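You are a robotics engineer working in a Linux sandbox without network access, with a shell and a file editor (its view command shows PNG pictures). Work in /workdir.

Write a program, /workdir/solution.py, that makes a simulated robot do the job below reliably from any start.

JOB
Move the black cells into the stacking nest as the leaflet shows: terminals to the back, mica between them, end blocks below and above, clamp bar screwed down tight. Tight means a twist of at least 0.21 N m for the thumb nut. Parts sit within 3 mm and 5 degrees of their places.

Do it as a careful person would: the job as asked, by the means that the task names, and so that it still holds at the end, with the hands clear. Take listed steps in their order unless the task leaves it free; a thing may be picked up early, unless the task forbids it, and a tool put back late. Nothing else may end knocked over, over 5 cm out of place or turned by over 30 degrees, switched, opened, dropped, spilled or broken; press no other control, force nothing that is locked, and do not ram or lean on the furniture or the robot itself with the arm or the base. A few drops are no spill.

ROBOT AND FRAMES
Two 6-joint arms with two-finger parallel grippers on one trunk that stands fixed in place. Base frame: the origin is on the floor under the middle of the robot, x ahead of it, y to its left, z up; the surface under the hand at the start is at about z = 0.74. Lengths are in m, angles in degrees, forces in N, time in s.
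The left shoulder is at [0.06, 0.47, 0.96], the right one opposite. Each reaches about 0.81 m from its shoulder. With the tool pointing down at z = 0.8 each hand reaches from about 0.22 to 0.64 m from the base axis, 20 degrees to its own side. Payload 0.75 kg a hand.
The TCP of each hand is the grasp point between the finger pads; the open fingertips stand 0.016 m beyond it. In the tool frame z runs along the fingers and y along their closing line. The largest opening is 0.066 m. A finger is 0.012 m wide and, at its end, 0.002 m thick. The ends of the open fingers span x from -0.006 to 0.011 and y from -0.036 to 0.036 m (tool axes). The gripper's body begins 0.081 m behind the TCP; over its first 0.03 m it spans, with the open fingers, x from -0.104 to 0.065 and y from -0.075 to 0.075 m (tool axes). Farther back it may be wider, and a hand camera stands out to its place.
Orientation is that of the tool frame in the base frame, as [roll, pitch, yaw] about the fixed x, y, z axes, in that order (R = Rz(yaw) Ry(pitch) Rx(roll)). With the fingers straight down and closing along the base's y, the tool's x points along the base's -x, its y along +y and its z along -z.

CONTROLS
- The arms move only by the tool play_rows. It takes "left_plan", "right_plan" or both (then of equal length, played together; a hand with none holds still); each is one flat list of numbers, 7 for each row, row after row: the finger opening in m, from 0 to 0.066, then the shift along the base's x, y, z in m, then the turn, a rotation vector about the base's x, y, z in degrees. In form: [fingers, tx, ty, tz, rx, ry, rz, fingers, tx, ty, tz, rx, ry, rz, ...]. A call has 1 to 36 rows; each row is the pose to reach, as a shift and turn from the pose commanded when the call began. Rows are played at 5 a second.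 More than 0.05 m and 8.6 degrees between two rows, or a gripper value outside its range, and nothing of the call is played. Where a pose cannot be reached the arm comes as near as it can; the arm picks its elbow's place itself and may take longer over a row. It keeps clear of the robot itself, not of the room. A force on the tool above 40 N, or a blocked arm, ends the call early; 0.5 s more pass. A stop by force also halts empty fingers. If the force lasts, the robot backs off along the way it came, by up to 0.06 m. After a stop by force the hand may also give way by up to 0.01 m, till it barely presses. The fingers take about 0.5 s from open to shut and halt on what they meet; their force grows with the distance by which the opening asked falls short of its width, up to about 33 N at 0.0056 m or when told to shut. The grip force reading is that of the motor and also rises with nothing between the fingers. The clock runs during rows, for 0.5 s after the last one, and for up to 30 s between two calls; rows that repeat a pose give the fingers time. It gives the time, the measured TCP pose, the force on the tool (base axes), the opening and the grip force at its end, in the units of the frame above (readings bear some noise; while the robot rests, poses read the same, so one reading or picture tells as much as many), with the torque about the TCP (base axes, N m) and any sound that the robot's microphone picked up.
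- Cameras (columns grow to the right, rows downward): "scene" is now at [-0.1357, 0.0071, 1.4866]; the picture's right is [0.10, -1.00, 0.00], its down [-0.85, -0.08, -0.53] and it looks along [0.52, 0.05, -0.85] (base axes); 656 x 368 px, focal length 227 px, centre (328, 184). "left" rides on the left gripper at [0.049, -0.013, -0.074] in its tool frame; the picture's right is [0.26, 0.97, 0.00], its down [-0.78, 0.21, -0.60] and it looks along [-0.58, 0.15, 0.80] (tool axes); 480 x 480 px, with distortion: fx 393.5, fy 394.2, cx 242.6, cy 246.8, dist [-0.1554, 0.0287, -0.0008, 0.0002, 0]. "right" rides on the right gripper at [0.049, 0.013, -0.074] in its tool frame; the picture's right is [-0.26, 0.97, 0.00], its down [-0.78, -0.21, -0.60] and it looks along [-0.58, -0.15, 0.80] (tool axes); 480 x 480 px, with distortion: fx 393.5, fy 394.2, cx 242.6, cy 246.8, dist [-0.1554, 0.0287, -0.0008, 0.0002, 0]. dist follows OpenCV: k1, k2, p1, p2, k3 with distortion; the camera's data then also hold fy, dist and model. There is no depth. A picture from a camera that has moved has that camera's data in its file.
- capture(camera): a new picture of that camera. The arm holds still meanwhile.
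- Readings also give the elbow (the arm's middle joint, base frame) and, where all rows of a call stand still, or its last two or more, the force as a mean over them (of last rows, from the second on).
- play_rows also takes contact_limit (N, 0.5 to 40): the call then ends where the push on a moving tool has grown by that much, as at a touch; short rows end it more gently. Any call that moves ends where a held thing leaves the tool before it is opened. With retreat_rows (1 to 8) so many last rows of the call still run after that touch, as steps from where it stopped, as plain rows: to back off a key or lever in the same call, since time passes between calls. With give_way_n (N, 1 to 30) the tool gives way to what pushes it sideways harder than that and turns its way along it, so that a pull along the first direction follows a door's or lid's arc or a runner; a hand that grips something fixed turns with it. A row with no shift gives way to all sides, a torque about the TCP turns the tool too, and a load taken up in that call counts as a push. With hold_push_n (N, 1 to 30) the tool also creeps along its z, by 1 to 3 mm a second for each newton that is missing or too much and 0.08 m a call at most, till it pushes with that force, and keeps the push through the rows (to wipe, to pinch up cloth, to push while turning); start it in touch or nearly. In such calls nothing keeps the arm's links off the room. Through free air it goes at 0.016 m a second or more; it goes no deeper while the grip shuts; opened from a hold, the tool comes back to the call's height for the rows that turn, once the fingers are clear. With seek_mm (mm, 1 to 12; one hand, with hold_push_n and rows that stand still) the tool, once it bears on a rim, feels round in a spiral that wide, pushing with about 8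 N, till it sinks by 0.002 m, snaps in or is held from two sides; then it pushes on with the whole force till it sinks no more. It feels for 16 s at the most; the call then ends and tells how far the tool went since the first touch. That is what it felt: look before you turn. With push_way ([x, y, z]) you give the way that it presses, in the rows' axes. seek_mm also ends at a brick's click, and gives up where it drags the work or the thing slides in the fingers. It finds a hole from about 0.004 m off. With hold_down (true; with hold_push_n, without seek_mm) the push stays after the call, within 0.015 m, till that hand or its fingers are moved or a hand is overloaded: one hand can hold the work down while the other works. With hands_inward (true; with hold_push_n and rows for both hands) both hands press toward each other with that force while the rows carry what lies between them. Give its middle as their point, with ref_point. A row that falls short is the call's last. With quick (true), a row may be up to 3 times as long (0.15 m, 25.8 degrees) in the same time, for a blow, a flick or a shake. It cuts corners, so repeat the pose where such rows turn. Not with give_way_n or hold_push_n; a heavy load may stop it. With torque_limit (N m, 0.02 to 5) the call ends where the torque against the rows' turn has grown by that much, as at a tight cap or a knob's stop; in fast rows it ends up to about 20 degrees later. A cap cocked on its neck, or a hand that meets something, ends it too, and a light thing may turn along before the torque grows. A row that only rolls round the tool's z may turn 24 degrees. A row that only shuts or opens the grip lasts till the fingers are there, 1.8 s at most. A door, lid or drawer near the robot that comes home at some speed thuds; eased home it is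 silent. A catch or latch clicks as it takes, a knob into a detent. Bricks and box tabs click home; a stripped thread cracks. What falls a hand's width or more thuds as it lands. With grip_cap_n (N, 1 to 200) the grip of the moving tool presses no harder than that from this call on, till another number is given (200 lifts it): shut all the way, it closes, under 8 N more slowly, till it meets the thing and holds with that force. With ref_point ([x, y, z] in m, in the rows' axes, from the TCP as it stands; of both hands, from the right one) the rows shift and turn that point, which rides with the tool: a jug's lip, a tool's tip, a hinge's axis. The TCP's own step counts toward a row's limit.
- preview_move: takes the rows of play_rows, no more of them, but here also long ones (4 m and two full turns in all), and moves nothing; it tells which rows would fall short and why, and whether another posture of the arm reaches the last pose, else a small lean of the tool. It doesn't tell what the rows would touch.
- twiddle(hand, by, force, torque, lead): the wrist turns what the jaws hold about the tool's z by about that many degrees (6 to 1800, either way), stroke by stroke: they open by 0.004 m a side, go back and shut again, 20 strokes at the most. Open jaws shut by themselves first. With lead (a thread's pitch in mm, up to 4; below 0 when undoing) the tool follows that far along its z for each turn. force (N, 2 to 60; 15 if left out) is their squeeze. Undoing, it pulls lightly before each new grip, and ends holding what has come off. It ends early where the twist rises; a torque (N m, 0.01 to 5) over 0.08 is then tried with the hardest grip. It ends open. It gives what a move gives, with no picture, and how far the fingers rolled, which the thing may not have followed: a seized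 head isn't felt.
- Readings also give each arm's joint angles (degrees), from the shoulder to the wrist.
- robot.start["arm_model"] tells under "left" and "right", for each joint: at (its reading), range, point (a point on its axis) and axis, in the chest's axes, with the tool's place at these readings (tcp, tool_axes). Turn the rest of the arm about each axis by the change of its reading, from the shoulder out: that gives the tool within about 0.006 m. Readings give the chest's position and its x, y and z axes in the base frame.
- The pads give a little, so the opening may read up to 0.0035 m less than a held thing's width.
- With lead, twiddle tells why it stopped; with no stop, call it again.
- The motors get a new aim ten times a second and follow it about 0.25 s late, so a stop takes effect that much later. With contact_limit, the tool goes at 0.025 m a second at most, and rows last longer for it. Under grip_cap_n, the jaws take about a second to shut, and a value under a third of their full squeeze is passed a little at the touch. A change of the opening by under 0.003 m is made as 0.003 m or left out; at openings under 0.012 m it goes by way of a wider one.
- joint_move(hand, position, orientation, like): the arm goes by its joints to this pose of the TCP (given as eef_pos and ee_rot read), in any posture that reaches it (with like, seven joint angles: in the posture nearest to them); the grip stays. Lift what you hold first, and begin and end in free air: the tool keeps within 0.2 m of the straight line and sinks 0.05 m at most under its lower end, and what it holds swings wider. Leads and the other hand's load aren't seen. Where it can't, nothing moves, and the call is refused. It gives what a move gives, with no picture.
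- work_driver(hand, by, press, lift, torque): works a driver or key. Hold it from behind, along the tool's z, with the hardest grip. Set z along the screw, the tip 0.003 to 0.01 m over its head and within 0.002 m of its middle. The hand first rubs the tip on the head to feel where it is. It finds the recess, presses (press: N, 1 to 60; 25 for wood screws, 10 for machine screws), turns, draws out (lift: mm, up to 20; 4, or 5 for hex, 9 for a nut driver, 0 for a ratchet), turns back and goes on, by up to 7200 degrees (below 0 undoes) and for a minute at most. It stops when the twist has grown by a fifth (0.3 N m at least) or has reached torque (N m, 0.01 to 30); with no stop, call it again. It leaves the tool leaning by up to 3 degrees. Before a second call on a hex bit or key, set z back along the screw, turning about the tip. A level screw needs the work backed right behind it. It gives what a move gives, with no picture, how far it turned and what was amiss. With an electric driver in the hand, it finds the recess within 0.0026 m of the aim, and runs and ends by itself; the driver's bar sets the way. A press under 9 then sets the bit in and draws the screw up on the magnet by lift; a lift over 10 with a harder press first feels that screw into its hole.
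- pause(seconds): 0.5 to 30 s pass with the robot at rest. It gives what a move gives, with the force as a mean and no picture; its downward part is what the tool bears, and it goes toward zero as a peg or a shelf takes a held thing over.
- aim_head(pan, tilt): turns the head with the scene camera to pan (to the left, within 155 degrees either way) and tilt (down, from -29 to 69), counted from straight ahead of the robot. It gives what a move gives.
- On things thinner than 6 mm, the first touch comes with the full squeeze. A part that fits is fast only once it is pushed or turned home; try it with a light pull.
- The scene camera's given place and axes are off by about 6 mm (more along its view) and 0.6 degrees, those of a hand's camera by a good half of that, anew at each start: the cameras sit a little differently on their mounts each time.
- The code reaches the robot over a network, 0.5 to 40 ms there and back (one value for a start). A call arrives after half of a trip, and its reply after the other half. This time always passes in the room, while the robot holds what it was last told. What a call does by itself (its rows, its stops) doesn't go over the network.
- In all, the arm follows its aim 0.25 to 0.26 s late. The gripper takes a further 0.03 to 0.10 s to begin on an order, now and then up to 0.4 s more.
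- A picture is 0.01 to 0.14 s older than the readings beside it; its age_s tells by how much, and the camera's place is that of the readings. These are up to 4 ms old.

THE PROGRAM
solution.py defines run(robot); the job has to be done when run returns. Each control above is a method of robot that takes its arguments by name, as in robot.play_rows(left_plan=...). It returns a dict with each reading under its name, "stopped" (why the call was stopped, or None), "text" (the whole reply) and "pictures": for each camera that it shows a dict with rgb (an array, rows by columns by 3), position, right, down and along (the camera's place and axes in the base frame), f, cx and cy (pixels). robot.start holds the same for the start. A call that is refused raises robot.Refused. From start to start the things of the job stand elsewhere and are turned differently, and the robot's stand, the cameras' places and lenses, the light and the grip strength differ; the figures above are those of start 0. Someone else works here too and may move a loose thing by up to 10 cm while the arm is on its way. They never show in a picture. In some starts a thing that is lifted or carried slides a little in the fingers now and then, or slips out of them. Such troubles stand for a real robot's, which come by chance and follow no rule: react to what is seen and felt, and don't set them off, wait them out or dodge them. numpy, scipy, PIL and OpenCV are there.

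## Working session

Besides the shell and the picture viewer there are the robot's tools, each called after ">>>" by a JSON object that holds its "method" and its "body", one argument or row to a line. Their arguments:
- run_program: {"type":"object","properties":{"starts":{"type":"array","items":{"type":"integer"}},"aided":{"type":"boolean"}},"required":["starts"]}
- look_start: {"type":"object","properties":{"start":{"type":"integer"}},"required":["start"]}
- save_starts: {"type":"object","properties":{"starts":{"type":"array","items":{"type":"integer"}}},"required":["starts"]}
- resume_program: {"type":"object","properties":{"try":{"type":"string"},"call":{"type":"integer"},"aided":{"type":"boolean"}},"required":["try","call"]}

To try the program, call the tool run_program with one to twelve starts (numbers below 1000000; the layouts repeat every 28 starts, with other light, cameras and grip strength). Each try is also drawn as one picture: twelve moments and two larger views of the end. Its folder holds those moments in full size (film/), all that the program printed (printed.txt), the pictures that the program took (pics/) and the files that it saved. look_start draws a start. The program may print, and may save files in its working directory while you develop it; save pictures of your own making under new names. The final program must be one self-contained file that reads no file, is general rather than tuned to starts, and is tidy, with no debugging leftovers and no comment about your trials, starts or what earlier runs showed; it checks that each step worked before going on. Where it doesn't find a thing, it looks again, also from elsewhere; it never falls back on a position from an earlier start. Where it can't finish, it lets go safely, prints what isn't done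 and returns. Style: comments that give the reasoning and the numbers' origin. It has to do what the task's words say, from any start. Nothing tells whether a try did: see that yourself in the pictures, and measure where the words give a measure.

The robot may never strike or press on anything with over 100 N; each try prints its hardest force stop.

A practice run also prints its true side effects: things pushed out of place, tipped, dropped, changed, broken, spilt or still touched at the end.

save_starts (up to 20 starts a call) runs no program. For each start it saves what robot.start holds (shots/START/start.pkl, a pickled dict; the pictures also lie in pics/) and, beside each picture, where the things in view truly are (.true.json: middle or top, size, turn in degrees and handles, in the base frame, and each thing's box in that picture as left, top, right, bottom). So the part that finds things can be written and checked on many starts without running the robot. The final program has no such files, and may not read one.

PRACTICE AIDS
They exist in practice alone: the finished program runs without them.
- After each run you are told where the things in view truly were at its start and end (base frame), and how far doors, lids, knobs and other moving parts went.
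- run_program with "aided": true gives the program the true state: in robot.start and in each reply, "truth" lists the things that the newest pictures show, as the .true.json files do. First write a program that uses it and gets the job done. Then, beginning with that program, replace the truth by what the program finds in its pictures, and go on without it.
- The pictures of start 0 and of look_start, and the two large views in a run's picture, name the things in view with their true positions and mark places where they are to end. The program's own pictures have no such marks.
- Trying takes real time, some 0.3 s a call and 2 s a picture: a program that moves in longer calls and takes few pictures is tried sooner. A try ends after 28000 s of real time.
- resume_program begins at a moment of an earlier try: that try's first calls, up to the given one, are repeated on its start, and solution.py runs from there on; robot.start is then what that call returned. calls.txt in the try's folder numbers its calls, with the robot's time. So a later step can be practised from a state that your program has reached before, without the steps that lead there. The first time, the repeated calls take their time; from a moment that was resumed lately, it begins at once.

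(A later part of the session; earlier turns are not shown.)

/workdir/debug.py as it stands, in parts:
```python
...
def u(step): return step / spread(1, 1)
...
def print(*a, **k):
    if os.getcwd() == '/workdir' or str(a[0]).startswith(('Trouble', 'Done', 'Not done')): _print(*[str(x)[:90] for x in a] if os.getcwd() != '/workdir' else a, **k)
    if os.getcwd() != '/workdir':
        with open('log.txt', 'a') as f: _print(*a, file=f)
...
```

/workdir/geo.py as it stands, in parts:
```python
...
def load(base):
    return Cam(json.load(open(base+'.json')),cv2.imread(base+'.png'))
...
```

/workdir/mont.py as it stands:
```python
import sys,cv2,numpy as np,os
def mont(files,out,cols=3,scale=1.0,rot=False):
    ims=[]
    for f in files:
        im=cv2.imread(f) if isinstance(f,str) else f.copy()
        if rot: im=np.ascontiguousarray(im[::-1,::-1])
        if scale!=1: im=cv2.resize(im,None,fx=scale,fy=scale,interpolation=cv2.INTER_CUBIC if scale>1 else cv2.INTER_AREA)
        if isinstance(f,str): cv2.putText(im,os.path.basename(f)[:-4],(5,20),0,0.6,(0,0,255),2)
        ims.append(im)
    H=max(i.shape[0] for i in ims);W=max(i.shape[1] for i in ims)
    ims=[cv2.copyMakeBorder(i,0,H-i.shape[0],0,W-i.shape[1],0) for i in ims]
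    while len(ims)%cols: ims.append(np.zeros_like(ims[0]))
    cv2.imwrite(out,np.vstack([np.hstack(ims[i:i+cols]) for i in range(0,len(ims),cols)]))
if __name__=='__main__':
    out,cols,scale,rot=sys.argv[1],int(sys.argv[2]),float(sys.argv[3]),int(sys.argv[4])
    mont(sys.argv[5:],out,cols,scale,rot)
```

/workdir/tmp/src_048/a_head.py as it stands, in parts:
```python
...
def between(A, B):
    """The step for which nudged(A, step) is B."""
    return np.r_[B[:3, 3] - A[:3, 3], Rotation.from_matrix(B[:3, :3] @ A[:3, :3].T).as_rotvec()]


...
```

View /workdir/tmp/m1.png

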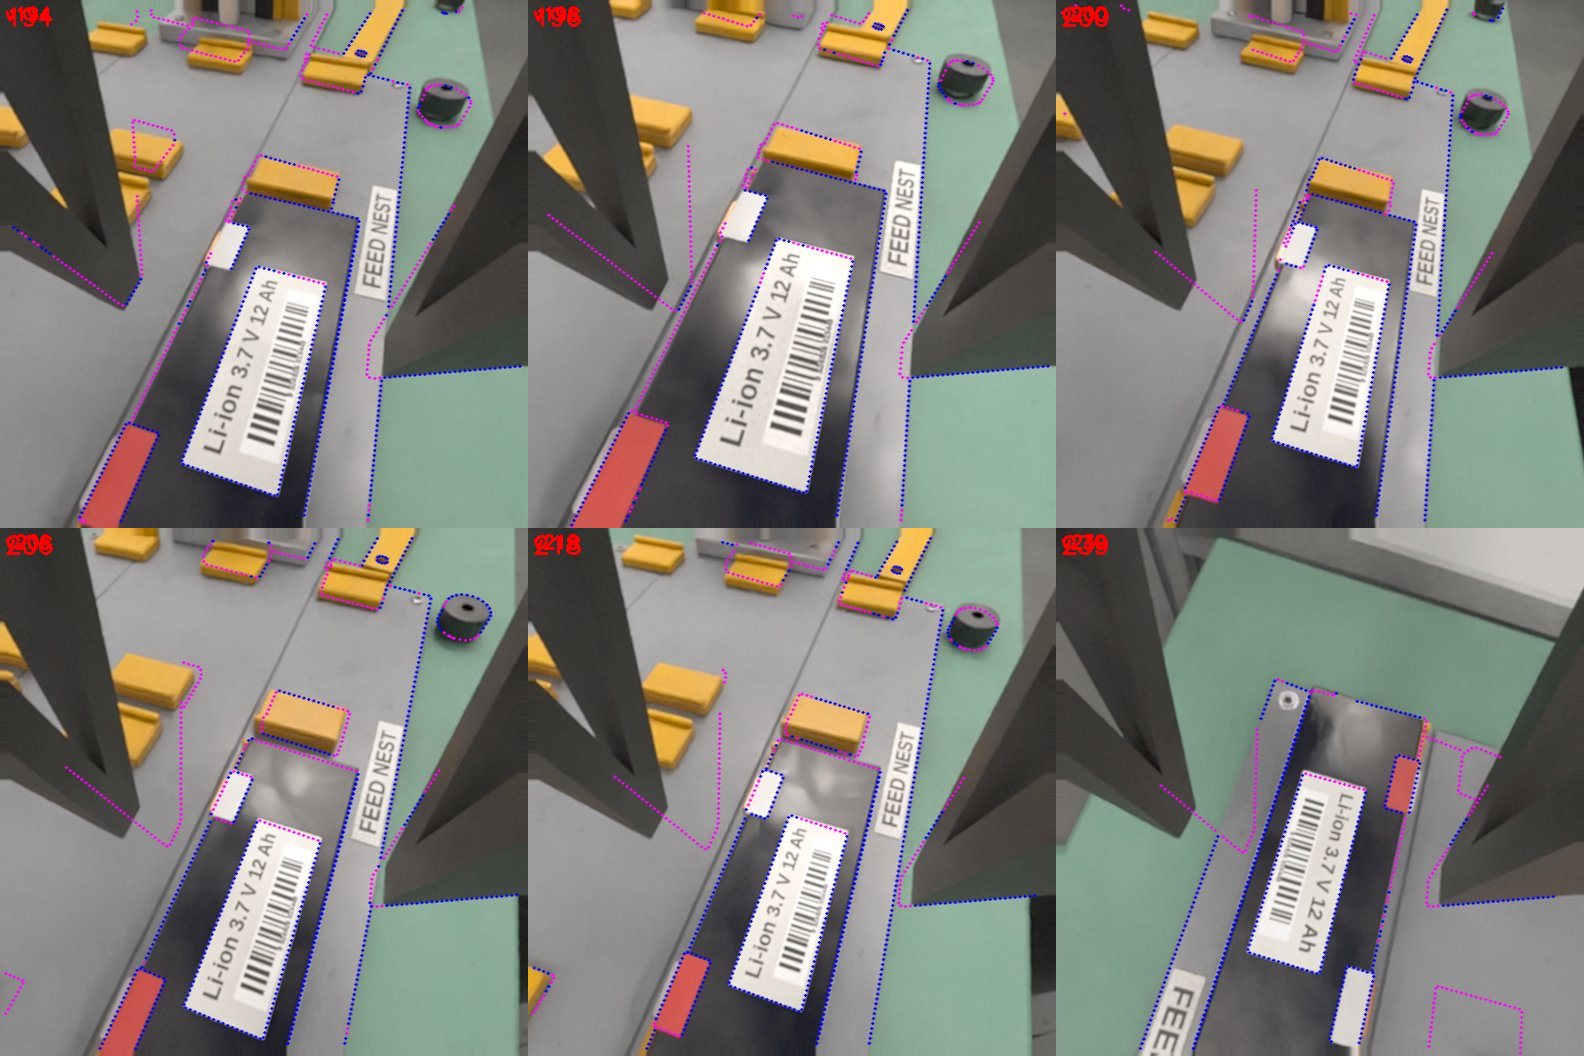

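```bash
cd /workdir; cat dev.py; cat debug.py
```

```text
import pickle,json,sys,time,glob
for _f in sorted(glob.glob('/workdir/src/[a-z]_*.py'))+['/workdir/debug.py']: exec(compile(open(_f).read(),_f,'exec'))
from mont import mont
def toolpose(r,h): return pose(r[h+'_eef_pos'],Rotation.from_euler('xyz',r[h+'_ee_rot'],degrees=True).as_matrix())
class Fake:
    Refused=KeyError
    def joint_move(s,**k): raise KeyError
    def __init__(s,n): s.start=pickle.load(open(f'/workdir/shots/{n}/start.pkl','rb'))
def truths(n):
    TT={}
    for c in('scene','left','right'):
        for t in json.load(open(f'/workdir/shots/{n}/pics/000_{c}.true.json'))['things']: TT[tuple(t['centre'])]=t
    return list(TT.values())
def truebench(n):
    B=Bench(Fake(n)); TT=truths(n)
    c=np.array([t['centre'] for t in TT if t['name']=='black cell']).mean(0)
    B.T=shift(round(c[0]+0.007,2),round(c[1]-0.2935,2),0.74)
    B.parts=[Part(KIND[t['name']],truthpose(t),spread([2,2,1],[1,1,2])) for t in TT]
    for p,t in zip(B.parts,TT):
        if t['tilt']>1: p.T=B.resting(p,p.T)
    return B
def loadpic(f):
    d=json.load(open(f[:-4]+'.json')); d['rgb']=cv2.imread(f)[:,:,::-1]; return d
class Replay:
    calls=0; start={}
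    def __init__(s,f): s.f=f
    def capture(s,camera): return {'pictures':{camera:loadpic(s.f)}}
def relook(run,n):
    run=glob.glob(f'/workdir/runs/{run}*')[0]; before=pickle.load(open(run+'/log.pkl','rb'))[2]
    k=[b[0] for b in before].index(n); _,st,a,f,unsure,cal=before[k]
    pics=[p for p in sorted(glob.glob(run+'/pics/*.png'),key=lambda p:int(os.path.basename(p).split('_')[0])) if 'scene' not in p and '/000_' not in p]
    pics=pics[len(pics)-len(before):]
    B=restore(Replay(pics[k]),st); B.arms[a].calibrated=not cal; return B,B.look(B.arms[a],None if f is None else B.parts[f],unsure)


# ---- development aids (not part of the final program) ----
import pickle, time, os
np.set_printoptions(linewidth=200, suppress=True, precision=1)
LOG, SHOTS, SLID, RESUME, VERBOSE = [], [], [], None, False
def STOP(B): return max(a.reply['t'] for a in B.arms) > 3600
KIND = {'black cell': 'cell', 'mica strip': 'mica', 'end block': 'block', 'clamp bar': 'bar', 'thumb nut': 'nut'}
def truthpose(t):
    T = pose(t['centre']) @ turn('z', t['yaw'] + 90)
    if t['name'] == 'black cell': T = T @ shift(x=-0.002)
    if t['name'] == 'mica strip': T[2, 3] += 0.0005
    return T
def overlay(v, sc=1.0, gamma=0.7):
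    im = (255 * (np.clip(v.picture.rgb[:, :, ::-1], 0, 255) / 255) ** gamma).astype(np.uint8)
    im = cv2.resize(im, None, fx=sc, fy=sc, interpolation=cv2.INTER_CUBIC)
    m = v.outlines(step=5.0)
    if len(m['uv']):
        tg, sure = v.find_edges(m, 3); ok = (np.linalg.norm(tg - m['uv'], axis=1) < 1.5) & (sure > 0.15)
        for p, o in zip((m['uv'] + .5) * sc - .5, ok): cv2.circle(im, (int(p[0] * 16), int(p[1] * 16)), 14, (255, 0, 0) if o else (255, 0, 255), -1, cv2.LINE_AA, 4)
    return np.ascontiguousarray(im[::-1, ::-1]) if v.picture.size[0] == v.picture.size[1] else im
def u(step): return step / spread(1, 1)
def rel(B, T): return u(between(np.eye(4), inv(B.T) @ T))[:3].tolist().__class__(np.r_[(inv(B.T) @ T)[:3, 3] * 1000, Rotation.from_matrix((inv(B.T) @ T)[:3, :3]).as_euler('xyz', degrees=True)].round(1).tolist())
def describe(T, tool):
    G = inv(T) @ tool; a = Rotation.from_matrix(G[:3, :3] @ np.array([[0, 1, 0], [1, 0, 0], [0, 0, -1.]])).as_euler('xyz', degrees=True); tip = apply(G, TIP) * 1000
    return f'lean{-a[0]:.1f} tilt{a[1]:.1f} yaw{a[2]:.1f} x{tip[0]:.1f} al{tip[1]:.1f} d{tip[2]:.1f}'
def force(arm): return f"F{arm.reply[arm.name + '_contact_force']} T{arm.reply[arm.name + '_torque']} {arm.reply['stopped'] or ''}"
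_print = print
def print(*a, **k):
    if os.getcwd() == '/workdir' or str(a[0]).startswith(('Trouble', 'Done', 'Not done')): _print(*[str(x)[:90] for x in a] if os.getcwd() != '/workdir' else a, **k)
    if os.getcwd() != '/workdir':
        with open('log.txt', 'a') as f: _print(*a, file=f)
def say(*a): print('   ', *a, flush=True)
def debug_view(bench, arm, view, f):
    n = len(SHOTS); SHOTS.append(dict(arm=arm and arm.name, tool=view.tool, expected=view.expected, mount=view.mount, doubt=view.doubt, calls=getattr(bench.robot, 'calls', 0),
                                      things=[(t.T, t.expected, t.sd, t.rides, t.seen, t.matched) for t in view.things]))
    fx = view.things[-1]
    print(f"  look{n} c{getattr(bench.robot, 'calls', 0)} {arm.name if arm else 'scene'} fix {fx.matched}/{fx.seen} d={u(between(view.expected, view.tool))}", *([f"| {f.matched}/{f.seen} d={u(between(f.expected, f.T))}"] if f else []))
    if os.getcwd() == '/workdir': return
    im = overlay(view); cv2.putText(im, str(n), (5, 25), 0, 0.8, (0, 0, 255), 2)
    cv2.imwrite(f'v{n:03d}.jpg', im, [cv2.IMWRITE_JPEG_QUALITY, 85])
def dump():
    pickle.dump((LOG, SHOTS, BEFORE), open('log.pkl', 'wb'))
class Counting:
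    def __init__(s, robot): s.robot, s.calls, s.start, s.Refused = robot, 0, robot.start, robot.Refused; s.truth = []
    def __getattr__(s, name):
        if name.startswith('__'): raise AttributeError(name)
        def call(**kw):
            s.calls += 1; r = getattr(s.robot, name)(**kw); s.last = r
            if name == 'capture' and 'truth' in r:
                TT = r['truth']; TT = TT['things'] if isinstance(TT, dict) else TT
                s.truth = [t for t in s.truth if t['centre'] not in [o['centre'] for o in TT]] + TT
            if 'sound' in r or 'heard' in r: print('  SOUND', r.get('sound'), r.get('heard'))
            return r
        return call
def state(B):
    strip = lambda o: {k: v for k, v in vars(o).items() if k not in ('robot', 'reply', 'held')}
    return pickle.dumps(dict(T=B.T, back=(B.backdrop.T, B.backdrop.half), calls=B.robot.calls, arms=[strip(a) for a in B.arms], held=[B.parts.index(a.held) if a.held else None for a in B.arms], parts=[vars(p) for p in B.parts]))
BEFORE = []
def debug_before(B, arm, focus, unsure, calibrate): BEFORE.append((len(SHOTS), state(B), B.arms.index(arm), focus and B.parts.index(focus), unsure, calibrate))
def checkpoint(B, tag):
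    c = B.robot.calls
    open(f'ck{c}.pkl', 'wb').write(state(B)); dump()
    print(f'CHECKPOINT {tag} call {c} t={B.arms[0].reply.get("t")},{B.arms[1].reply.get("t")} cpu={time.process_time():.0f}', flush=True)
def restore(robot, path):
    d = pickle.loads(open(path, 'rb').read() if isinstance(path, str) else path); B = Bench.__new__(Bench); B.robot = robot; B.T = d['T']; B.backdrop = Boxes(*d['back']); robot.calls = d['calls']; robot.last = robot.start
    B.parts, B.arms, B.searches = [], [], 0
    for v in d['parts']: p = Part.__new__(Part); p.tried = []; vars(p).update(v); B.parts.append(p)
    for v, h in zip(d['arms'], d['held']):
        a = Arm.__new__(Arm); a.calibrated = True; a.pictures = 2; vars(a).update(v); a.robot = robot; a.held = None if h is None else B.parts[h]; B.arms.append(a)
        if a.name + '_eef_pos' in robot.start: a.note(robot.start)
    return B
def setup(robot):
    B = Bench(robot); TT = robot.start['truth']; TT = TT['things'] if isinstance(TT, dict) else TT
    c = np.array([t['centre'] for t in TT if t['name'] == 'black cell']).mean(0)
    B.T = shift(round(c[0] + 0.007, 2), round(c[1] - 0.2935, 2), 0.74)
    B.parts = [Part(KIND[t['name']], truthpose(t), ROUGHLY) for t in TT]
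    for p, t in zip(B.parts, TT):
        if t['tilt'] > 1: p.T = B.resting(p, p.T)
    return B
```

```bash
cd /workdir; cat src/b_vision.py; grep -n "def finger_solids" -A32 src/c_shapes.py
```

```text
# ---------------------------------------------------------------------------
# Seeing: the known shapes are drawn into a picture and moved until their
# outlines lie on the picture's edges.
# ---------------------------------------------------------------------------
# Colour of each stuff as (log brightness, red against green, green against
# blue), see Picture.colour, and how much its brightness varies with the gloss.
STUFFS = {
    "unknown": ((5.0, 0.0, 0.0), 9.0),
    "green": ((4.94, -0.90, 0.18), 0.20),
    "orange": ((5.04, 0.95, 1.60), 0.30),
    "bore": ((4.20, 0.95, 1.60), 0.20),
    "tan": ((5.25, 0.42, 0.36), 0.20),
    "black": ((3.95, 0.00, 0.00), 0.35),
    "finger": ((3.85, 0.00, 0.05), 0.20),
    "grey": ((4.80, 0.00, -0.06), 0.15),
    "metal": ((5.25, 0.00, -0.05), 0.30),
    "white": ((5.45, 0.00, 0.00), 0.15),
    "red": ((4.85, 2.90, 0.00), 0.25),
}
STUFF = {name: i for i, name in enumerate(STUFFS)}
COLOUR = np.array([c for c, _ in STUFFS.values()])
COLOUR_SD = np.array([(sd, 0.15 + sd * (sd > 1), 0.15 + sd * (sd > 1)) for _, sd in STUFFS.values()])


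class Solid:
    """The convex hull of some points, of one stuff."""

    def __init__(self, points, stuff, outline=True):
        self.points = np.array(points, float)
        self.stuff = STUFF[stuff]
        self.outline = outline          # False: it only hides what is behind it
        hull = ConvexHull(self.points)
        _, first, face = np.unique(np.round(hull.equations, 5) + 0.0, axis=0, return_index=True,
                                   return_inverse=True)
        self.planes = hull.equations[first]
        edges = [(*np.delete(corners, k), face[i], face[j])
                 for i, corners in enumerate(hull.simplices)
                 for k, j in enumerate(hull.neighbors[i]) if i < j and face[i] != face[j]]
        self.edges = np.array(edges)


def box(x, y, z, stuff, outline=True):
    """A box from ranges in mm."""
    return Solid(np.array(list(itertools.product(x, y, z))) * MM, stuff, outline)


def cylinder(x, y, radius, z, stuff, outline=True, sides=24):
    """An upright cylinder, in mm."""
    a = np.arange(sides) * 2 * np.pi / sides
    return Solid([(MM * (x + radius * np.cos(t)), MM * (y + radius * np.sin(t)), MM * h) for t in a for h in z],
                 stuff, outline)


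class Thing:
    """Solids at a pose. With a spread the pose is fitted, else it is taken as known.

    The pose of a thing that rides with the camera is in the tool's frame."""

    def __init__(self, solids, T, sd=None, rides=False):
        self.solids, self.T, self.sd, self.rides = solids, T, sd, rides
        self.expected = T
        self.seen = self.matched = 0    # outline points in view, and those found on an edge
        self.sd_left = sd

    @property
    def share(self):
        """The share of its outline that was found; a few points alone count for little."""
        return self.matched / (self.seen + 5)


class Picture:
    """A camera's picture, freed of its distortion."""

    def __init__(self, data):
        rgb = np.ascontiguousarray(data["rgb"])
        self.f, self.centre = data["f"], np.array([data["cx"], data["cy"]], float)
        self.valid = np.ones(rgb.shape[:2], bool)
        if "dist" in data:
            rim = 24                    # px that the corners move out
            K = np.array([[self.f, 0, data["cx"]], [0, data["fy"], data["cy"]], [0, 0, 1]])
            self.centre += rim
            flat = np.array([[self.f, 0, self.centre[0]], [0, self.f, self.centre[1]], [0, 0, 1]])
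            size = (rgb.shape[1] + 2 * rim, rgb.shape[0] + 2 * rim)
            mx, my = cv2.initUndistortRectifyMap(K, np.array(data["dist"], float), None, flat, size, cv2.CV_32FC1)
            self.valid = (mx > 1) & (my > 1) & (mx < rgb.shape[1] - 2) & (my < rgb.shape[0] - 2)
            rgb = cv2.remap(rgb, mx, my, cv2.INTER_CUBIC, borderMode=cv2.BORDER_REPLICATE)
        self.rgb = rgb.astype(np.float32)
        self.size = np.array(rgb.shape[1::-1])
        R, G, B = cv2.split(cv2.GaussianBlur(self.rgb, (0, 0), 0.7))
        self.colour = cv2.merge([np.log((R + G + B) / 3 + 25), 6 * (R - G) / (R + G + 40), 3 * (G - B) / (G + B + 40)])
        u, _, vt = np.linalg.svd(np.array([data["right"], data["down"], data["along"]], float).T)
        self.T = pose(data["position"], u @ vt)
        # Reaches are given for a hand's camera; the head's shows the bench about four times as coarsely.
        self.scale = 1.0 if "dist" in data else 0.25

    def stuffs(self):
        """The likeliest stuff at each pixel. The bench's green tells the light's strength and cast."""
        green = (self.colour[..., 1] < -0.45) & (abs(self.colour[..., 2] - 0.2) < 0.4) & (self.colour[..., 0] > 4.3)
        light = np.median(self.colour[green], 0) - COLOUR[STUFF["green"]] if green.sum() > 500 else 0
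        plain = np.array([STUFF[name] for name in ("green", "orange", "tan", "black", "grey", "metal", "red")])
        return plain[np.argmin([(((self.colour - light - COLOUR[s]) / COLOUR_SD[s]) ** 2).sum(-1) for s in plain], 0)]

    def pixel(self, X):
        return X[..., :2] / np.maximum(X[..., 2:], 1e-3) * self.f + self.centre

    def ray(self, uv):
        uv = np.asarray(uv, float)
        return np.concatenate([(uv - self.centre) / self.f, np.ones(uv.shape[:-1] + (1,))], -1)

    def inside(self, uv):
        i = np.clip(np.round(uv), 0, self.size - 1).astype(int)
        return ((uv > 1) & (uv < self.size - 2)).all(-1) & self.valid[i[..., 1], i[..., 0]]


def pick(image, uv):
    """The image's values at rows of points."""
    return cv2.remap(image, np.asarray(uv, np.float32), None, cv2.INTER_LINEAR, borderMode=cv2.BORDER_REPLICATE)


class View:
    """Things before a camera.

    tool is the pose that carries the camera, doubt its covariance, mount the camera's pose on it."""

    NEAR = 0.02                         # nothing is drawn nearer to the camera than this

    def __init__(self, picture, things, tool, mount, doubt):
        self.picture, self.things, self.tool, self.mount, self.doubt = picture, things, tool, mount, doubt
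        self.expected = tool

    def relative(self, thing):
        return inv(self.mount) @ (thing.T if thing.rides else inv(self.tool) @ thing.T)

    def cast(self, uv):
        """Depth, stuff and thing (-1 for none) that the rays through these pixels meet first."""
        rays = self.picture.ray(uv)
        depth, stuff, owner = np.full(len(uv), 9.0), np.zeros(len(uv), int), np.full(len(uv), -1)
        for n, thing in enumerate(self.things):
            T = self.relative(thing)
            eye = inv(T)[:3, 3]
            for solid in thing.solids:
                X = apply(T, solid.points)
                if X[:, 2].max() < self.NEAR:
                    continue
                some = np.arange(len(uv))
                if X[:, 2].min() > 0.002:
                    corners = self.picture.pixel(X)
                    lo, hi = corners.min(0), corners.max(0)
                    some = np.flatnonzero((uv[:, 0] > lo[0]) & (uv[:, 0] < hi[0])
                                          & (uv[:, 1] > lo[1]) & (uv[:, 1] < hi[1]))
                    if not len(some):
                        continue
                rate = rays[some] @ (T[:3, :3] @ solid.planes[:, :3].T) + 1e-12
                t = -(solid.planes[:, :3] @ eye + solid.planes[:, 3]) / rate
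                enter, leave = np.where(rate < 0, t, 0).max(1), np.where(rate > 0, t, 9).min(1)
                hit = (enter < leave) & (enter < depth[some])
                depth[some[hit]], stuff[some[hit]], owner[some[hit]] = enter[hit], solid.stuff, n
        return depth, stuff, owner

    def outlines(self, step=5.0, only=None):
        """Points every step px along the visible borders between stuffs that differ clearly."""
        pic, ends, who = self.picture, [], []
        step, clear = max(step * pic.scale, 2), max(2.5 * pic.scale, 1.5)
        for n, thing in enumerate(self.things):
            if only not in (None, thing):
                continue
            T = self.relative(thing)
            eye = inv(T)[:3, 3]
            for solid in thing.solids:
                if solid.outline:
                    facing = solid.planes[:, :3] @ eye + solid.planes[:, 3] > 0
                    e = np.flatnonzero(facing[solid.edges[:, 2]] | facing[solid.edges[:, 3]])
                    ends.append(apply(T, solid.points)[solid.edges[e, :2]])
                    who.append(np.full(len(e), n))
        ends, who = np.concatenate(ends), np.concatenate(who)
        # Cut each edge to the part that is in view.
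        lo, hi = np.zeros(len(ends)), np.ones(len(ends))
        left, right = pic.ray([[0, 0], pic.size])
        for normal, offset in (((0, 0, 1), self.NEAR), ((1, 0, -left[0]), 0), ((-1, 0, right[0]), 0),
                               ((0, 1, -left[1]), 0), ((0, -1, right[1]), 0)):
            a, b = (ends @ np.array(normal, float) - offset).T
            t = a / (a - b + 1e-12)
            lo, hi = np.where(a < 0, np.maximum(lo, np.where(b < 0, 2, t)), lo), np.where(b < 0, np.minimum(hi, t), hi)
        keep = lo < hi
        ends, who, lo, hi = ends[keep], who[keep], lo[keep, None], hi[keep, None]
        A, B = (ends[:, 0] + t * (ends[:, 1] - ends[:, 0]) for t in (lo, hi))
        along = pic.pixel(B) - pic.pixel(A)
        length = np.linalg.norm(along, axis=1) + 1e-9
        count = (length / step + 0.6).astype(int)
        i = np.repeat(np.arange(len(A)), count)
        s = (np.arange(len(i)) - np.repeat(np.cumsum(count) - count, count) + 0.5) / count[i]
        t = (s / B[i, 2] / (s / B[i, 2] + (1 - s) / A[i, 2]))[:, None]
        X, who = A[i] + t * (B[i] - A[i]), who[i]
        uv, normal = pic.pixel(X), (along[:, ::-1] * (1, -1) / length[:, None])[i]
        # A border counts where this edge makes it and both stuffs reach on for some pixels.
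        offsets = np.array([0.15, -0.15, clear, -clear])[:, None, None]
        depth, stuff, owner = (v.reshape(4, -1) for v in self.cast((uv + offsets * normal).reshape(-1, 2)))
        nearest = depth[:2].min(0)
        mean, var = COLOUR[stuff[0]] - COLOUR[stuff[1]], COLOUR_SD[stuff[0]] ** 2 + COLOUR_SD[stuff[1]] ** 2
        # Where a part shows against the room, a close picture itself tells which change of colour to look for.
        bare = np.array([thing.sd is not None for thing in self.things])[who] & (stuff[:2] == STUFF["unknown"]).any(0)
        if pic.scale == 1 and bare.any():
            sides = pick(pic.colour, uv[bare, None] + np.array([[5], [-5]]) * normal[bare, None])
            mean[bare], var[bare] = sides[:, 0] - sides[:, 1], 0.17 ** 2
        contrast = (mean ** 2 / var).sum(1)
        mine = np.where(depth[0] < depth[1], owner[0], owner[1]) == who
        good = ((abs(nearest - X[:, 2]) < 15 * MM) & mine & (stuff[0] == stuff[2]) & (stuff[1] == stuff[3])
                & (contrast > 1.5) & pic.inside(uv + 3 * normal) & pic.inside(uv - 3 * normal))
        poses = np.array([inv(self.relative(thing)) for thing in self.things])[who[good]]
        run = np.einsum("nij,nj->ni", poses[:, :3, :3], (B - A)[i[good]])
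        return {"local": np.einsum("nij,nj->ni", poses[:, :3, :3], X[good]) + poses[:, :3, 3],
                "thing": who[good], "uv": uv[good], "normal": normal[good],
                "crosswise": abs(run[:, 1]) < 0.9 * np.linalg.norm(run, axis=1),
                "probe": (mean / var / np.maximum(contrast, 1e-9)[:, None])[good]}

    def find_edges(self, marks, reach):
        """For each outline point: where across it the expected change of colour is, and how sure that is."""
        pic = self.picture
        s = np.arange(-reach - 3, reach + 3.1)
        line = marks["uv"][:, None] + s[:, None] * marks["normal"][:, None]
        level = np.einsum("nsc,nc->ns", pick(pic.colour, line), marks["probe"])
        jump = (level[:, 5:-1] - level[:, 1:-5] + 2 * (level[:, 4:-2] - level[:, 2:-4])) / 2.4
        peak = np.ones(jump.shape, bool)
        peak[:, 1:] &= jump[:, 1:] >= jump[:, :-1]
        peak[:, :-1] &= jump[:, :-1] >= jump[:, 1:]
        merit = np.minimum(jump, 0.9) * np.exp(-0.5 * (s[3:-3] / (0.9 * reach)) ** 2) * peak * pic.inside(line[:, 3:-3])
        best = merit.argmax(1)
        sure = np.clip((jump[np.arange(len(best)), best] - 0.08) / 0.35, 0, 1) * (merit.max(1) > 0)
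        # To a fraction of a pixel: the share of either side's colour on a short line across the edge.
        across = s[3:-3][best][:, None] + np.linspace(-2.5, 2.5, 11)
        rgb = pick(pic.rgb, marks["uv"][:, None] + across[..., None] * marks["normal"][:, None])
        slope = np.einsum("nsc,nc->ns", np.diff(rgb, axis=1), rgb[:, -1] - rgb[:, 0])
        slope = np.maximum(slope - 0.3 * slope.max(1, keepdims=True), 0) + 1e-9
        found = (slope * (across[:, 1:] - 0.25)).sum(1) / slope.sum(1)
        return marks["uv"] + found[:, None] * marks["normal"], sure

    def residuals(self, marks, target, free):
        """Distances (px) of the outline points from their edges, and their slopes by all free poses."""
        res, J = np.zeros(len(target)), np.zeros((len(target), 6 + 6 * len(free)))
        for n in np.unique(marks["thing"]):
            thing, m = self.things[n], marks["thing"] == n
            camera = self.mount if thing.rides else self.tool @ self.mount
            P = apply(thing.T, marks["local"][m])
            X, normal = apply(inv(camera), P), marks["normal"][m]
            res[m] = ((self.picture.pixel(X) - target[m]) * normal).sum(1)
            g = np.c_[normal, -(normal * X[:, :2]).sum(1) / X[:, 2]] * (self.picture.f / X[:, 2:]) @ camera[:3, :3].T
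            if not thing.rides:
                J[m, :6] = -np.c_[g, np.cross(P - self.tool[:3, 3], g)]
            if n in free:
                k = 6 + 6 * free.index(n)
                J[m, k:k + 6] = np.c_[g, np.cross(P - thing.T[:3, 3], g)]
        return res, J

    def fit(self, only=None):
        """Move the tool and the free things, or only one thing, until the outlines lie on the edges."""
        free = [n for n, thing in enumerate(self.things) if thing.sd is not None and only in (None, thing)]
        H = prior = block_diag(np.linalg.inv(self.doubt), *(np.diag(self.things[n].sd ** -2.0) for n in free))
        first = 6 if only else 0
        for reach in np.maximum(np.round(self.picture.scale * np.array([14, 9, 6, 4, 3])), 2):
            marks = self.outlines(only=only)
            if not len(marks["uv"]):
                break
            target, sure = self.find_edges(marks, reach)
            for scale in (0.6 * reach, 0.35 * reach, 0.25 * reach):
                res, J = self.residuals(marks, target, free)
                # Neighbouring points err together, so each counts as if it were good to 1.5 px only.
                weight = sure / (1 + (res / scale) ** 2) ** 2 / max(1.5, 0.4 * reach) ** 2
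                off = np.concatenate([between(self.expected, self.tool)]
                                     + [between(self.things[n].expected, self.things[n].T) for n in free])
                H = J.T @ (weight[:, None] * J) + prior
                step = np.zeros(len(H))
                step[first:] = -np.linalg.solve(H[first:, first:], (J.T @ (weight * res) + prior @ off)[first:])
                self.tool = nudged(self.tool, step[:6])
                for k, n in enumerate(free):
                    self.things[n].T = nudged(self.things[n].T, step[6 + 6 * k:12 + 6 * k])
            on_edge = (abs(self.residuals(marks, target, free)[0]) < 1.5) & (sure > 0.15)
            for n, thing in enumerate(self.things):
                if only in (None, thing):
                    thing.seen, thing.matched = (marks["thing"] == n).sum(), on_edge[marks["thing"] == n].sum()
        covariance = np.linalg.inv(H)
        self.doubt_left = covariance[:6, :6]
        for k, n in enumerate(free):
            self.things[n].sd_left = np.sqrt(np.diag(covariance))[6 + 6 * k:12 + 6 * k]
        return self

    def merit(self, thing=None):
        """What speaks for the view as it is drawn: the outline points on an edge less the others; thing's have to be close."""
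        marks = self.outlines()
        if not len(marks["uv"]):
            return 0
        target, sure = self.find_edges(marks, max(round(4 * self.picture.scale), 2))
        near = np.array([1.5 if other is thing else max(3 * self.picture.scale, 1.5) for other in self.things])[marks["thing"]]
        return np.where((np.linalg.norm(target - marks["uv"], axis=1) < near) & (sure > 0.15), 1, -1).sum()

    def ends_fit(self, n, T):
        """With thing n at this pose: the points of its crosswise outlines that are near an edge, less the others."""
        thing = self.things[n]
        self.things[n] = Thing(thing.solids, T, rides=thing.rides)
        marks = self.outlines(only=self.things[n])
        self.things[n] = thing
        if not marks["crosswise"].any():
            return 0
        sure = self.find_edges(marks, max(round(4 * self.picture.scale), 2))[1]
        return np.where(sure > 0.3, 1, -1)[marks["crosswise"]].sum()

    def best_shift(self, marks, reach, rolls, width):
        """The roll (degrees) and shift (px) in the picture that lay the outline points best on their edges."""
        soft = cv2.GaussianBlur(self.picture.colour, (0, 0), 0.5 * width)
        line = np.arange(-int(reach / width), int(reach / width) + 0.1) * width
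        shifts = np.stack(np.meshgrid(line, line), -1).reshape(-1, 2)
        middle = marks["uv"].mean(0)
        best = (-np.inf, 0.0, np.zeros(2), middle)
        for roll in rolls:
            uv = (marks["uv"] - middle) @ turn("z", roll)[:2, :2].T + middle
            uv = uv[:, None] + shifts
            side = width * marks["normal"][:, None]
            jump = np.einsum("nsc,nc->ns", pick(soft, uv + side) - pick(soft, uv - side), marks["probe"])
            merit = np.clip(jump, -0.3, 0.7).mean(0) - 0.03 * (shifts ** 2).sum(1) / reach ** 2
            if merit.max() > best[0]:
                best = (merit.max(), roll, shifts[merit.argmax()], middle)
        return best

    def search(self, reach, rolls=(0,), thing=None, width=3.0):
        """A coarse search that brings the tool, or else one thing, near enough for fit."""
        marks = self.outlines(10.0 if thing is None else 5.0, thing)
        index = [n for n, other in enumerate(self.things) if (other is thing if thing else not other.rides)]
        chosen = np.flatnonzero(np.isin(marks["thing"], index))
        if len(chosen) < 8:
            return 0.0
        marks = {key: value[chosen[::1 + len(chosen) // 400]] for key, value in marks.items()}
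        merit, roll, move, middle = self.best_shift(marks, reach * self.picture.scale, rolls, max(width * self.picture.scale, 1.2))
        target = (marks["uv"] - middle) @ turn("z", roll)[:2, :2].T + middle + move
        free, prior = (index, np.diag(thing.sd ** -2.0)) if thing else ([], np.linalg.inv(self.doubt))
        for _ in range(3):
            parts = [self.residuals({**marks, "normal": np.tile(axis, (len(target), 1))}, target, free)
                     for axis in np.eye(2)]
            res, J = np.concatenate([p[0] for p in parts]), np.concatenate([p[1] for p in parts])[:, -6:]
            off = between(thing.expected, thing.T) if thing else between(self.expected, self.tool)
            weight = 1 / len(target)
            step = -np.linalg.solve(weight * J.T @ J + prior, weight * J.T @ res + prior @ off)
            if thing:
                thing.T = nudged(thing.T, step)
            else:
                self.tool = nudged(self.tool, step)
        return merit
54:def finger_solids(opening):
55-    """The fingers in the tool's frame. They taper to their ends; farther up they only hide the view."""
56-    end = [(x, y, 15.7) for x in (-1, 9) for y in (0, 1.5)]
57-    middle = [(-14.9, 3.6, -25), (-14.9, 19, -25), (17, 5, -25), (17, 19.6, -25)]
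58-    root = [(x, y, -42) for x in (-21.5, 21.5) for y in (5, 26)] + [(x, y, -72) for x in (-19, 19) for y in (7, 26)]
59-    return [Solid((np.array(points) * MM + (0, opening / 2, 0)) * (1, s, 1), "finger", outline)
60-            for s in (-1, 1) for points, outline in ((end + middle, True), (middle + root, False))]
```

```bash
cd /workdir; cat > t30.py <<'E'
exec(open('dev.py').read())
import sys
for run in sys.argv[1:]:
    d=glob.glob(f'/workdir/runs/{run}*')[0]; L,S,BF=pickle.load(open(d+'/log.pkl','rb'))
    print(run)
    told={}
    for n,st,a,f,unsure,cal in BF:
        if not cal: continue
        s=pickle.loads(st); A=s['arms'][a]
        th=S[n]['things'][-2]
        print('  ',n,A['name'],'fingers',th[5],th[4],'mount-told',u(between(A['told_mount'],S[n]['mount'])).round(1), 'opening',round(A['opening'],4))
E
python3 t30.py 048_start206 | head -70
```

```text
048_start206
   1 right fingers 131 132 mount-told [ 4.7 -0.5 -5.   0.   0.1 -0. ] opening 0.066
   2 left fingers 10 75 mount-told [-0.   6.3 -1.1  0.   0.  -0. ] opening 0.066
   3 left fingers 18 89 mount-told [  0.3   7.2 -22.5   5.9  -3.7   0. ] opening 0.066
   4 left fingers 17 85 mount-told [ 12.4   6.1 -26.4   6.   -3.7   0.1] opening 0.066
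   5 left fingers 18 68 mount-told [  8.3   4.9 -17.7   5.9  -3.7   0.1] opening 0.066
   34 left fingers 38 120 mount-told [ 12.1  10.5 -13.7   5.9  -3.7   0.1] opening 0.066
   36 left fingers 30 81 mount-told [ 7.4  7.4 -4.5  5.9 -3.7  0.1] opening 0.066
   37 left fingers 44 109 mount-told [ 6.2  7.7 -1.6  5.9 -3.6  0.2] opening 0.066
   38 left fingers 49 96 mount-told [ 7.1  7.6 -4.   5.9 -3.6  0.2] opening 0.066
   42 left fingers 45 125 mount-told [ 6.8  8.  -3.3  5.9 -3.5  0.2] opening 0.066
   43 left fingers 43 133 mount-told [ 5.6  7.2 -0.8  5.9 -3.5  0.2] opening 0.066
   45 left fingers 39 90 mount-told [ 5.5  7.5  0.   6.  -3.5  0.1] opening 0.066
   50 left fingers 23 93 mount-told [ 5.   7.5  1.3  6.  -3.5  0.1] opening 0.066
   51 left fingers 41 117 mount-told [ 6.8  8.1 -3.1  6.  -3.5  0.2] opening 0.066
   52 left fingers 38 105 mount-told [ 6.8  8.1 -3.1  6.  -3.4  0.2] opening 0.066
   53 left fingers 35 106 mount-told [ 6.8  8.3 -3.   6.  -3.4  0.1] opening 0.066
   57 left fingers 44 88 mount-told [ 6.9  7.9 -3.6  6.  -3.4  0.2] opening 0.0616
   70 left fingers 51 120 mount-told [ 6.6  7.9 -3.2  5.9 -3.4  0.3] opening 0.0657
   71 left fingers 34 88 mount-told [ 7.7  9.4 -4.4  5.9 -3.4  0.3] opening 0.0657
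   72 left fingers 40 84 mount-told [  8.2   5.  -10.6   5.9  -3.3   0.3] opening 0.0657
   83 left fingers 31 123 mount-told [  8.6   4.  -12.9   5.9  -3.3   0.4] opening 0.0657
   84 left fingers 56 128 mount-told [ 6.9  7.6 -4.2  5.9 -3.3  0.3] opening 0.0657
   86 left fingers 54 115 mount-told [ 6.4  8.1 -2.8  5.9 -3.3  0.4] opening 0.0657
   87 left fingers 34 87 mount-told [ 6.4  8.3 -2.7  5.9 -3.3  0.4] opening 0.0657
   88 left fingers 44 86 mount-told [ 7.9  5.3 -9.9  5.9 -3.3  0.4] opening 0.0657
   92 left fingers 54 131 mount-told [ 6.7  7.8 -4.   5.9 -3.3  0.4] opening 0.0657
   93 left fingers 51 129 mount-told [ 6.4  8.  -3.2  5.9 -3.3  0.4] opening 0.0657
   94 left fingers 44 128 mount-told [ 3.7  7.7  3.9  5.9 -3.3  0.4] opening 0.0657
   96 left fingers 50 118 mount-told [ 5.   7.8  0.5  5.9 -3.3  0.3] opening 0.066
   97 left fingers 30 89 mount-told [ 6.3  8.4 -2.4  5.9 -3.2  0.3] opening 0.066
   102 left fingers 38 115 mount-told [ 6.4  8.4 -2.7  5.9 -3.2  0.3] opening 0.066
   103 left fingers 43 128 mount-told [ 6.2  8.5 -2.3  5.9 -3.2  0.3] opening 0.066
   104 left fingers 41 122 mount-told [ 5.3  7.6 -0.7  5.9 -3.2  0.3] opening 0.066
   108 left fingers 47 100 mount-told [ 7.9  5.5 -9.8  5.9 -3.2  0.4] opening 0.0628
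   124 left fingers 64 134 mount-told [ 6.8  7.8 -4.3  6.  -3.2  0.3] opening 0.0658
   125 left fingers 65 137 mount-told [ 6.6  7.9 -3.7  6.  -3.2  0.3] opening 0.0658
   127 left fingers 49 127 mount-told [ 5.7  7.5 -1.2  6.  -3.3  0.2] opening 0.066
   128 left fingers 33 90 mount-told [ 6.2  7.9 -2.4  6.  -3.2  0.2] opening 0.066
   129 left fingers 56 110 mount-told [ 2.9  8.   6.4  6.  -3.2  0.2] opening 0.066
   133 left fingers 68 130 mount-told [ 2.6  7.7  7.3  6.  -3.3  0.2] opening 0.066
   135 left fingers 57 120 mount-told [ 5.2  7.4  0.1  6.1 -3.3  0.1] opening 0.066
   136 left fingers 38 89 mount-told [ 6.4  8.4 -2.5  6.  -3.3  0.2] opening 0.066
   137 left fingers 51 106 mount-told [ 4.9  7.5  1.   6.  -3.3  0.2] opening 0.066
   141 left fingers 63 138 mount-told [ 4.7  7.3  1.3  6.1 -3.3  0.1] opening 0.066
   142 left fingers 63 137 mount-told [ 4.8  7.3  1.2  6.1 -3.3  0.1] opening 0.066
   148 left fingers 61 111 mount-told [ 7.   7.5 -4.3  6.  -3.3  0.1] opening 0.0615
   160 left fingers 56 122 mount-told [ 5.9  7.3 -1.7  6.1 -3.3  0.2] opening 0.066
   172 left fingers 62 135 mount-told [ 5.5  7.2 -0.7  6.1 -3.4  0.1] opening 0.066
   173 left fingers 63 136 mount-told [ 5.4  7.2 -0.4  6.1 -3.4  0.1] opening 0.066
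   174 left fingers 65 136 mount-told [ 5.2  7.1  0.3  6.1 -3.4  0.1] opening 0.066
   178 left fingers 57 106 mount-told [ 5.4  7.3  0.3  6.1 -3.4  0.1] opening 0.0616
   194 left fingers 50 135 mount-told [ 6.9  7.3 -3.9  6.1 -3.4  0.1] opening 0.0655
   195 left fingers 50 138 mount-told [ 6.8  7.8 -3.3  6.1 -3.4  0.2] opening 0.0655
   196 left fingers 41 131 mount-told [ 11.5  11.2 -12.2   6.   -3.4   0.1] opening 0.0655
   197 left fingers 36 125 mount-told [ 14.6  12.5 -19.    6.1  -3.3   0.1] opening 0.0655
   198 left fingers 42 116 mount-told [ 18.1  15.3 -25.6   6.   -3.3   0.1] opening 0.0655
   199 left fingers 36 109 mount-told [ 20.6  17.2 -30.2   6.   -3.3   0.1] opening 0.0655
   200 left fingers 37 105 mount-told [ 22.   17.8 -33.3   6.   -3.3   0.1] opening 0.0655
   202 left fingers 33 100 mount-told [ 21.6  16.5 -33.8   6.   -3.3   0.1] opening 0.066
   203 left fingers 20 84 mount-told [ 15.5   7.3 -27.5   6.   -3.3   0.2] opening 0.066
   206 left fingers 37 117 mount-told [ 17.2  14.3 -24.8   6.   -3.3   0.2] opening 0.066
   207 left fingers 40 114 mount-told [ 19.1  16.2 -27.9   6.   -3.3   0.2] opening 0.066
   208 left fingers 36 104 mount-told [ 22.6  18.4 -34.9   6.   -3.3   0.2] opening 0.066
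   209 left fingers 39 103 mount-told [ 24.4  22.1 -36.    6.   -3.3   0.2] opening 0.066
   210 left fingers 31 102 mount-told [ 23.6  18.8 -37.2   6.   -3.3   0.2] opening 0.066
   211 left fingers 39 103 mount-told [ 24.4  22.  -35.9   6.   -3.3   0.2] opening 0.066
   212 left fingers 30 102 mount-told [ 23.6  18.8 -37.1   6.   -3.3   0.2] opening 0.066
   214 left fingers 34 102 mount-told [ 23.4  18.1 -37.3   6.   -3.3   0.2] opening 0.066
   218 left fingers 31 110 mount-told [ 20.2  16.3 -30.8   6.   -3.3   0.2] opening 0.066
```

```bash
cd /workdir; cat > t31.py <<'E'
exec(open('dev.py').read())
for d in sorted(glob.glob('/workdir/runs/04[148]_start*')):
    try: L,S,BF=pickle.load(open(d+'/log.pkl','rb'))
    except Exception as e: continue
    out=[]
    for a in (0,1):
        rows=[(n,S[n]['things'][-2][5],S[n]['things'][-2][4],u(between(pickle.loads(st)['arms'][a]['told_mount'],S[n]['mount']))[:3].round(1)) for n,st,aa,f,unsure,cal in BF if cal and aa==a and n<len(S)]
        out.append(f"{len(rows)}: {[round(r[1]/(r[2]+5),2) for r in rows[:5]]} {rows[-1][3] if rows else ''}")
    print(os.path.basename(d),' | '.join(out))
E
python3 t31.py
```

```text
041_start141 1: [np.float64(0.93)] [ 0.7  0.3 -3.7] | 1: [np.float64(0.96)] [-0.7 -1.6 -0.7]
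041_start143 1: [np.float64(0.94)] [-0.1 -3.3 -2.8] | 1: [np.float64(0.95)] [-1.2 -1.6  4.7]
041_start148 1: [np.float64(0.92)] [-2.5  0.4  0.9] | 1: [np.float64(0.95)] [-1.5  1.4  6.8]
041_start152 1: [np.float64(0.94)] [ 0.5 -0.9  0.2] | 1: [np.float64(0.95)] [ 1.8  1.4 -3.1]
041_start153 1: [np.float64(0.95)] [-1.2 -2.5  0.1] | 1: [np.float64(0.96)] [-3.8  0.5  5.4]
041_start154 1: [np.float64(0.92)] [-2.   3.8  3.5] | 1: [np.float64(0.94)] [ 0.5 -0.5  0.1]
041_start155 1: [np.float64(0.94)] [  9.9   1.8 -11.8] | 1: [np.float64(0.96)] [ 3.  -2.5 -8.7]
041_start157 1: [np.float64(0.94)] [ 1.3 -2.2  0.8] | 1: [np.float64(0.96)] [-1.8 -0.6  3.3]
041_start158 1: [np.float64(0.94)] [ 5.6 -2.5 -1.8] | 1: [np.float64(0.94)] [-1.   0.2 -0.4]
041_start160 1: [np.float64(0.93)] [-1.3 -2.3 -1.1] | 1: [np.float64(0.95)] [ 4.6  1.  -0.3]
041_start164 1: [np.float64(0.96)] [ 6.1  1.6 -1.7] | 1: [np.float64(0.96)] [-2.5  1.1 -1.1]
041_start166 1: [np.float64(0.94)] [ 4.3 -1.9  0.3] | 1: [np.float64(0.96)] [ 5.3  3.  -6.9]
044_start171 1: [np.float64(0.94)] [-3.  -1.   6.6] | 1: [np.float64(0.95)] [ 0.7 -1.  -3.2]
044_start172 1: [np.float64(0.94)] [1.3 1.8 1. ] | 1: [np.float64(0.95)] [-2.2 -1.2  2.9]
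044_start174 1: [np.float64(0.94)] [ 4.  -1.3 -2.2] | 1: [np.float64(0.96)] [ 1.7 -3.7 -2.3]
044_start175 1: [np.float64(0.93)] [-0.  -2.9 -2.1] | 1: [np.float64(0.96)] [-0.3  1.2  1.7]
044_start177 1: [np.float64(0.91)] [ 2.6  0.9 -3.7] | 1: [np.float64(0.95)] [ 6.8  2.1 -3.1]
044_start178 1: [np.float64(0.93)] [ 5.5 -0.9 -9.4] | 1: [np.float64(0.95)] [ 1.5 -3.  -2.9]
044_start179 1: [np.float64(0.93)] [-2.3  2.5  4. ] | 1: [np.float64(0.96)] [ 1.7 -3.2  0.6]
044_start183 1: [np.float64(0.94)] [ 1.7 -0.8 -1.9] | 1: [np.float64(0.96)] [-1.2 -0.  -2. ]
044_start185 1: [np.float64(0.93)] [ 0.1 -1.9 -0.3] | 1: [np.float64(0.96)] [ 2.9 -0.5 -3.6]
044_start187 1: [np.float64(0.95)] [ 0.3 -0.7 -0.2] | 1: [np.float64(0.96)] [-2.7 -4.4  2.6]
044_start190 1: [np.float64(0.94)] [ 0.8 -0.7 -3.7] | 1: [np.float64(0.95)] [-1.2 -0.4  4.2]
044_start191 1: [np.float64(0.94)] [ 0.2 -0.1  2.3] | 1: [np.float64(0.96)] [-1.3 -0.3  2.6]
048_start197 1: [np.float64(0.95)] [-2.2 -0.8  5. ] | 1: [np.float64(0.95)] [ 3.9  2.5 -4.6]
048_start199 1: [np.float64(0.95)] [-1.4 -0.3 -1.7] | 1: [np.float64(0.95)] [ 4.  -2.5 -2.4]
048_start202 1: [np.float64(0.92)] [ 0.9 -3.3 -5.3] | 1: [np.float64(0.96)] [ 3.8  1.9 -4.6]
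048_start204 3: [np.float64(0.87), np.float64(0.88), np.float64(0.93)] [-6.8  0.2  3.8] | 1: [np.float64(0.94)] [ 0.4 -3.9  7.1]
048_start206 149: [np.float64(0.12), np.float64(0.19), np.float64(0.19), np.float64(0.25), np.float64(0.3)] [ 22.9  17.6 -37.8] | 1: [np.float64(0.96)] [ 4.7 -0.5 -5. ]
048_start208 1: [np.float64(0.94)] [ 7.5  2.3 -1.8] | 1: [np.float64(0.95)] [ 3.5 -2.1 -8.5]
048_start209 1: [np.float64(0.93)] [ 1.2 -0.1 -1.8] | 1: [np.float64(0.96)] [-2.6  1.4  4.1]
048_start211 1: [np.float64(0.96)] [ 2.9  1.2 -2.3] | 1: [np.float64(0.94)] [ 2.9  0.4 -3.7]
048_start214 3: [np.float64(0.86), np.float64(0.85), np.float64(0.95)] [-3.9 -0.3  7.5] | 1: [np.float64(0.93)] [ 2.9  5.4 -3.2]
048_start216 1: [np.float64(0.93)] [ 4.3  0.1 -0.7] | 1: [np.float64(0.96)] [-3.1 -0.3 -0. ]
048_start219 1: [np.float64(0.93)] [-0.8  5.4  0.8] | 1: [np.float64(0.95)] [-4.8  1.9  4. ]
048_start222 1: [np.float64(0.91)] [-0.  -1.5  3.5] | 1: [np.float64(0.96)] [ 4.2 -1.9 -0.5]
```

```bash
cd /workdir; python3 mont.py tmp/m1.png 3 1 0 runs/048_start206/v002.jpg runs/048_start206/v003.jpg runs/048_start204/v002.jpg; sed -n 1,75p runs/048_start206/log.txt | grep -n look | head; grep -n "def between" -B12 -A14 src/a_head.py
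```

```text
39-    return pose(-T[:3, :3].T @ T[:3, 3], T[:3, :3].T)
40-
41-
42-def apply(T, points):
43-    return np.asarray(points, float) @ T[:3, :3].T + T[:3, 3]
44-
45-
46-def nudged(T, step):
47-    """T shifted by step[:3] and turned about its own origin by step[3:] (rad, outer axes)."""
48-    return pose(T[:3, 3] + step[:3], cv2.Rodrigues(np.array(step[3:], float))[0] @ T[:3, :3])
49-
50-
51:def between(A, B):
52-    """The step for which nudged(A, step) is B."""
53-    return np.r_[B[:3, 3] - A[:3, 3], Rotation.from_matrix(B[:3, :3] @ A[:3, :3].T).as_rotvec()]
54-
55-
56-def about(point, T):
57-    """The motion T, made about a point in place of the origin."""
58-    return pose(point) @ T @ pose(-np.asarray(point))
59-
60-
61-def bearing(way):
62-    return np.degrees(np.arctan2(way[1], way[0]))
63-
64-
65-def heading(T):
```

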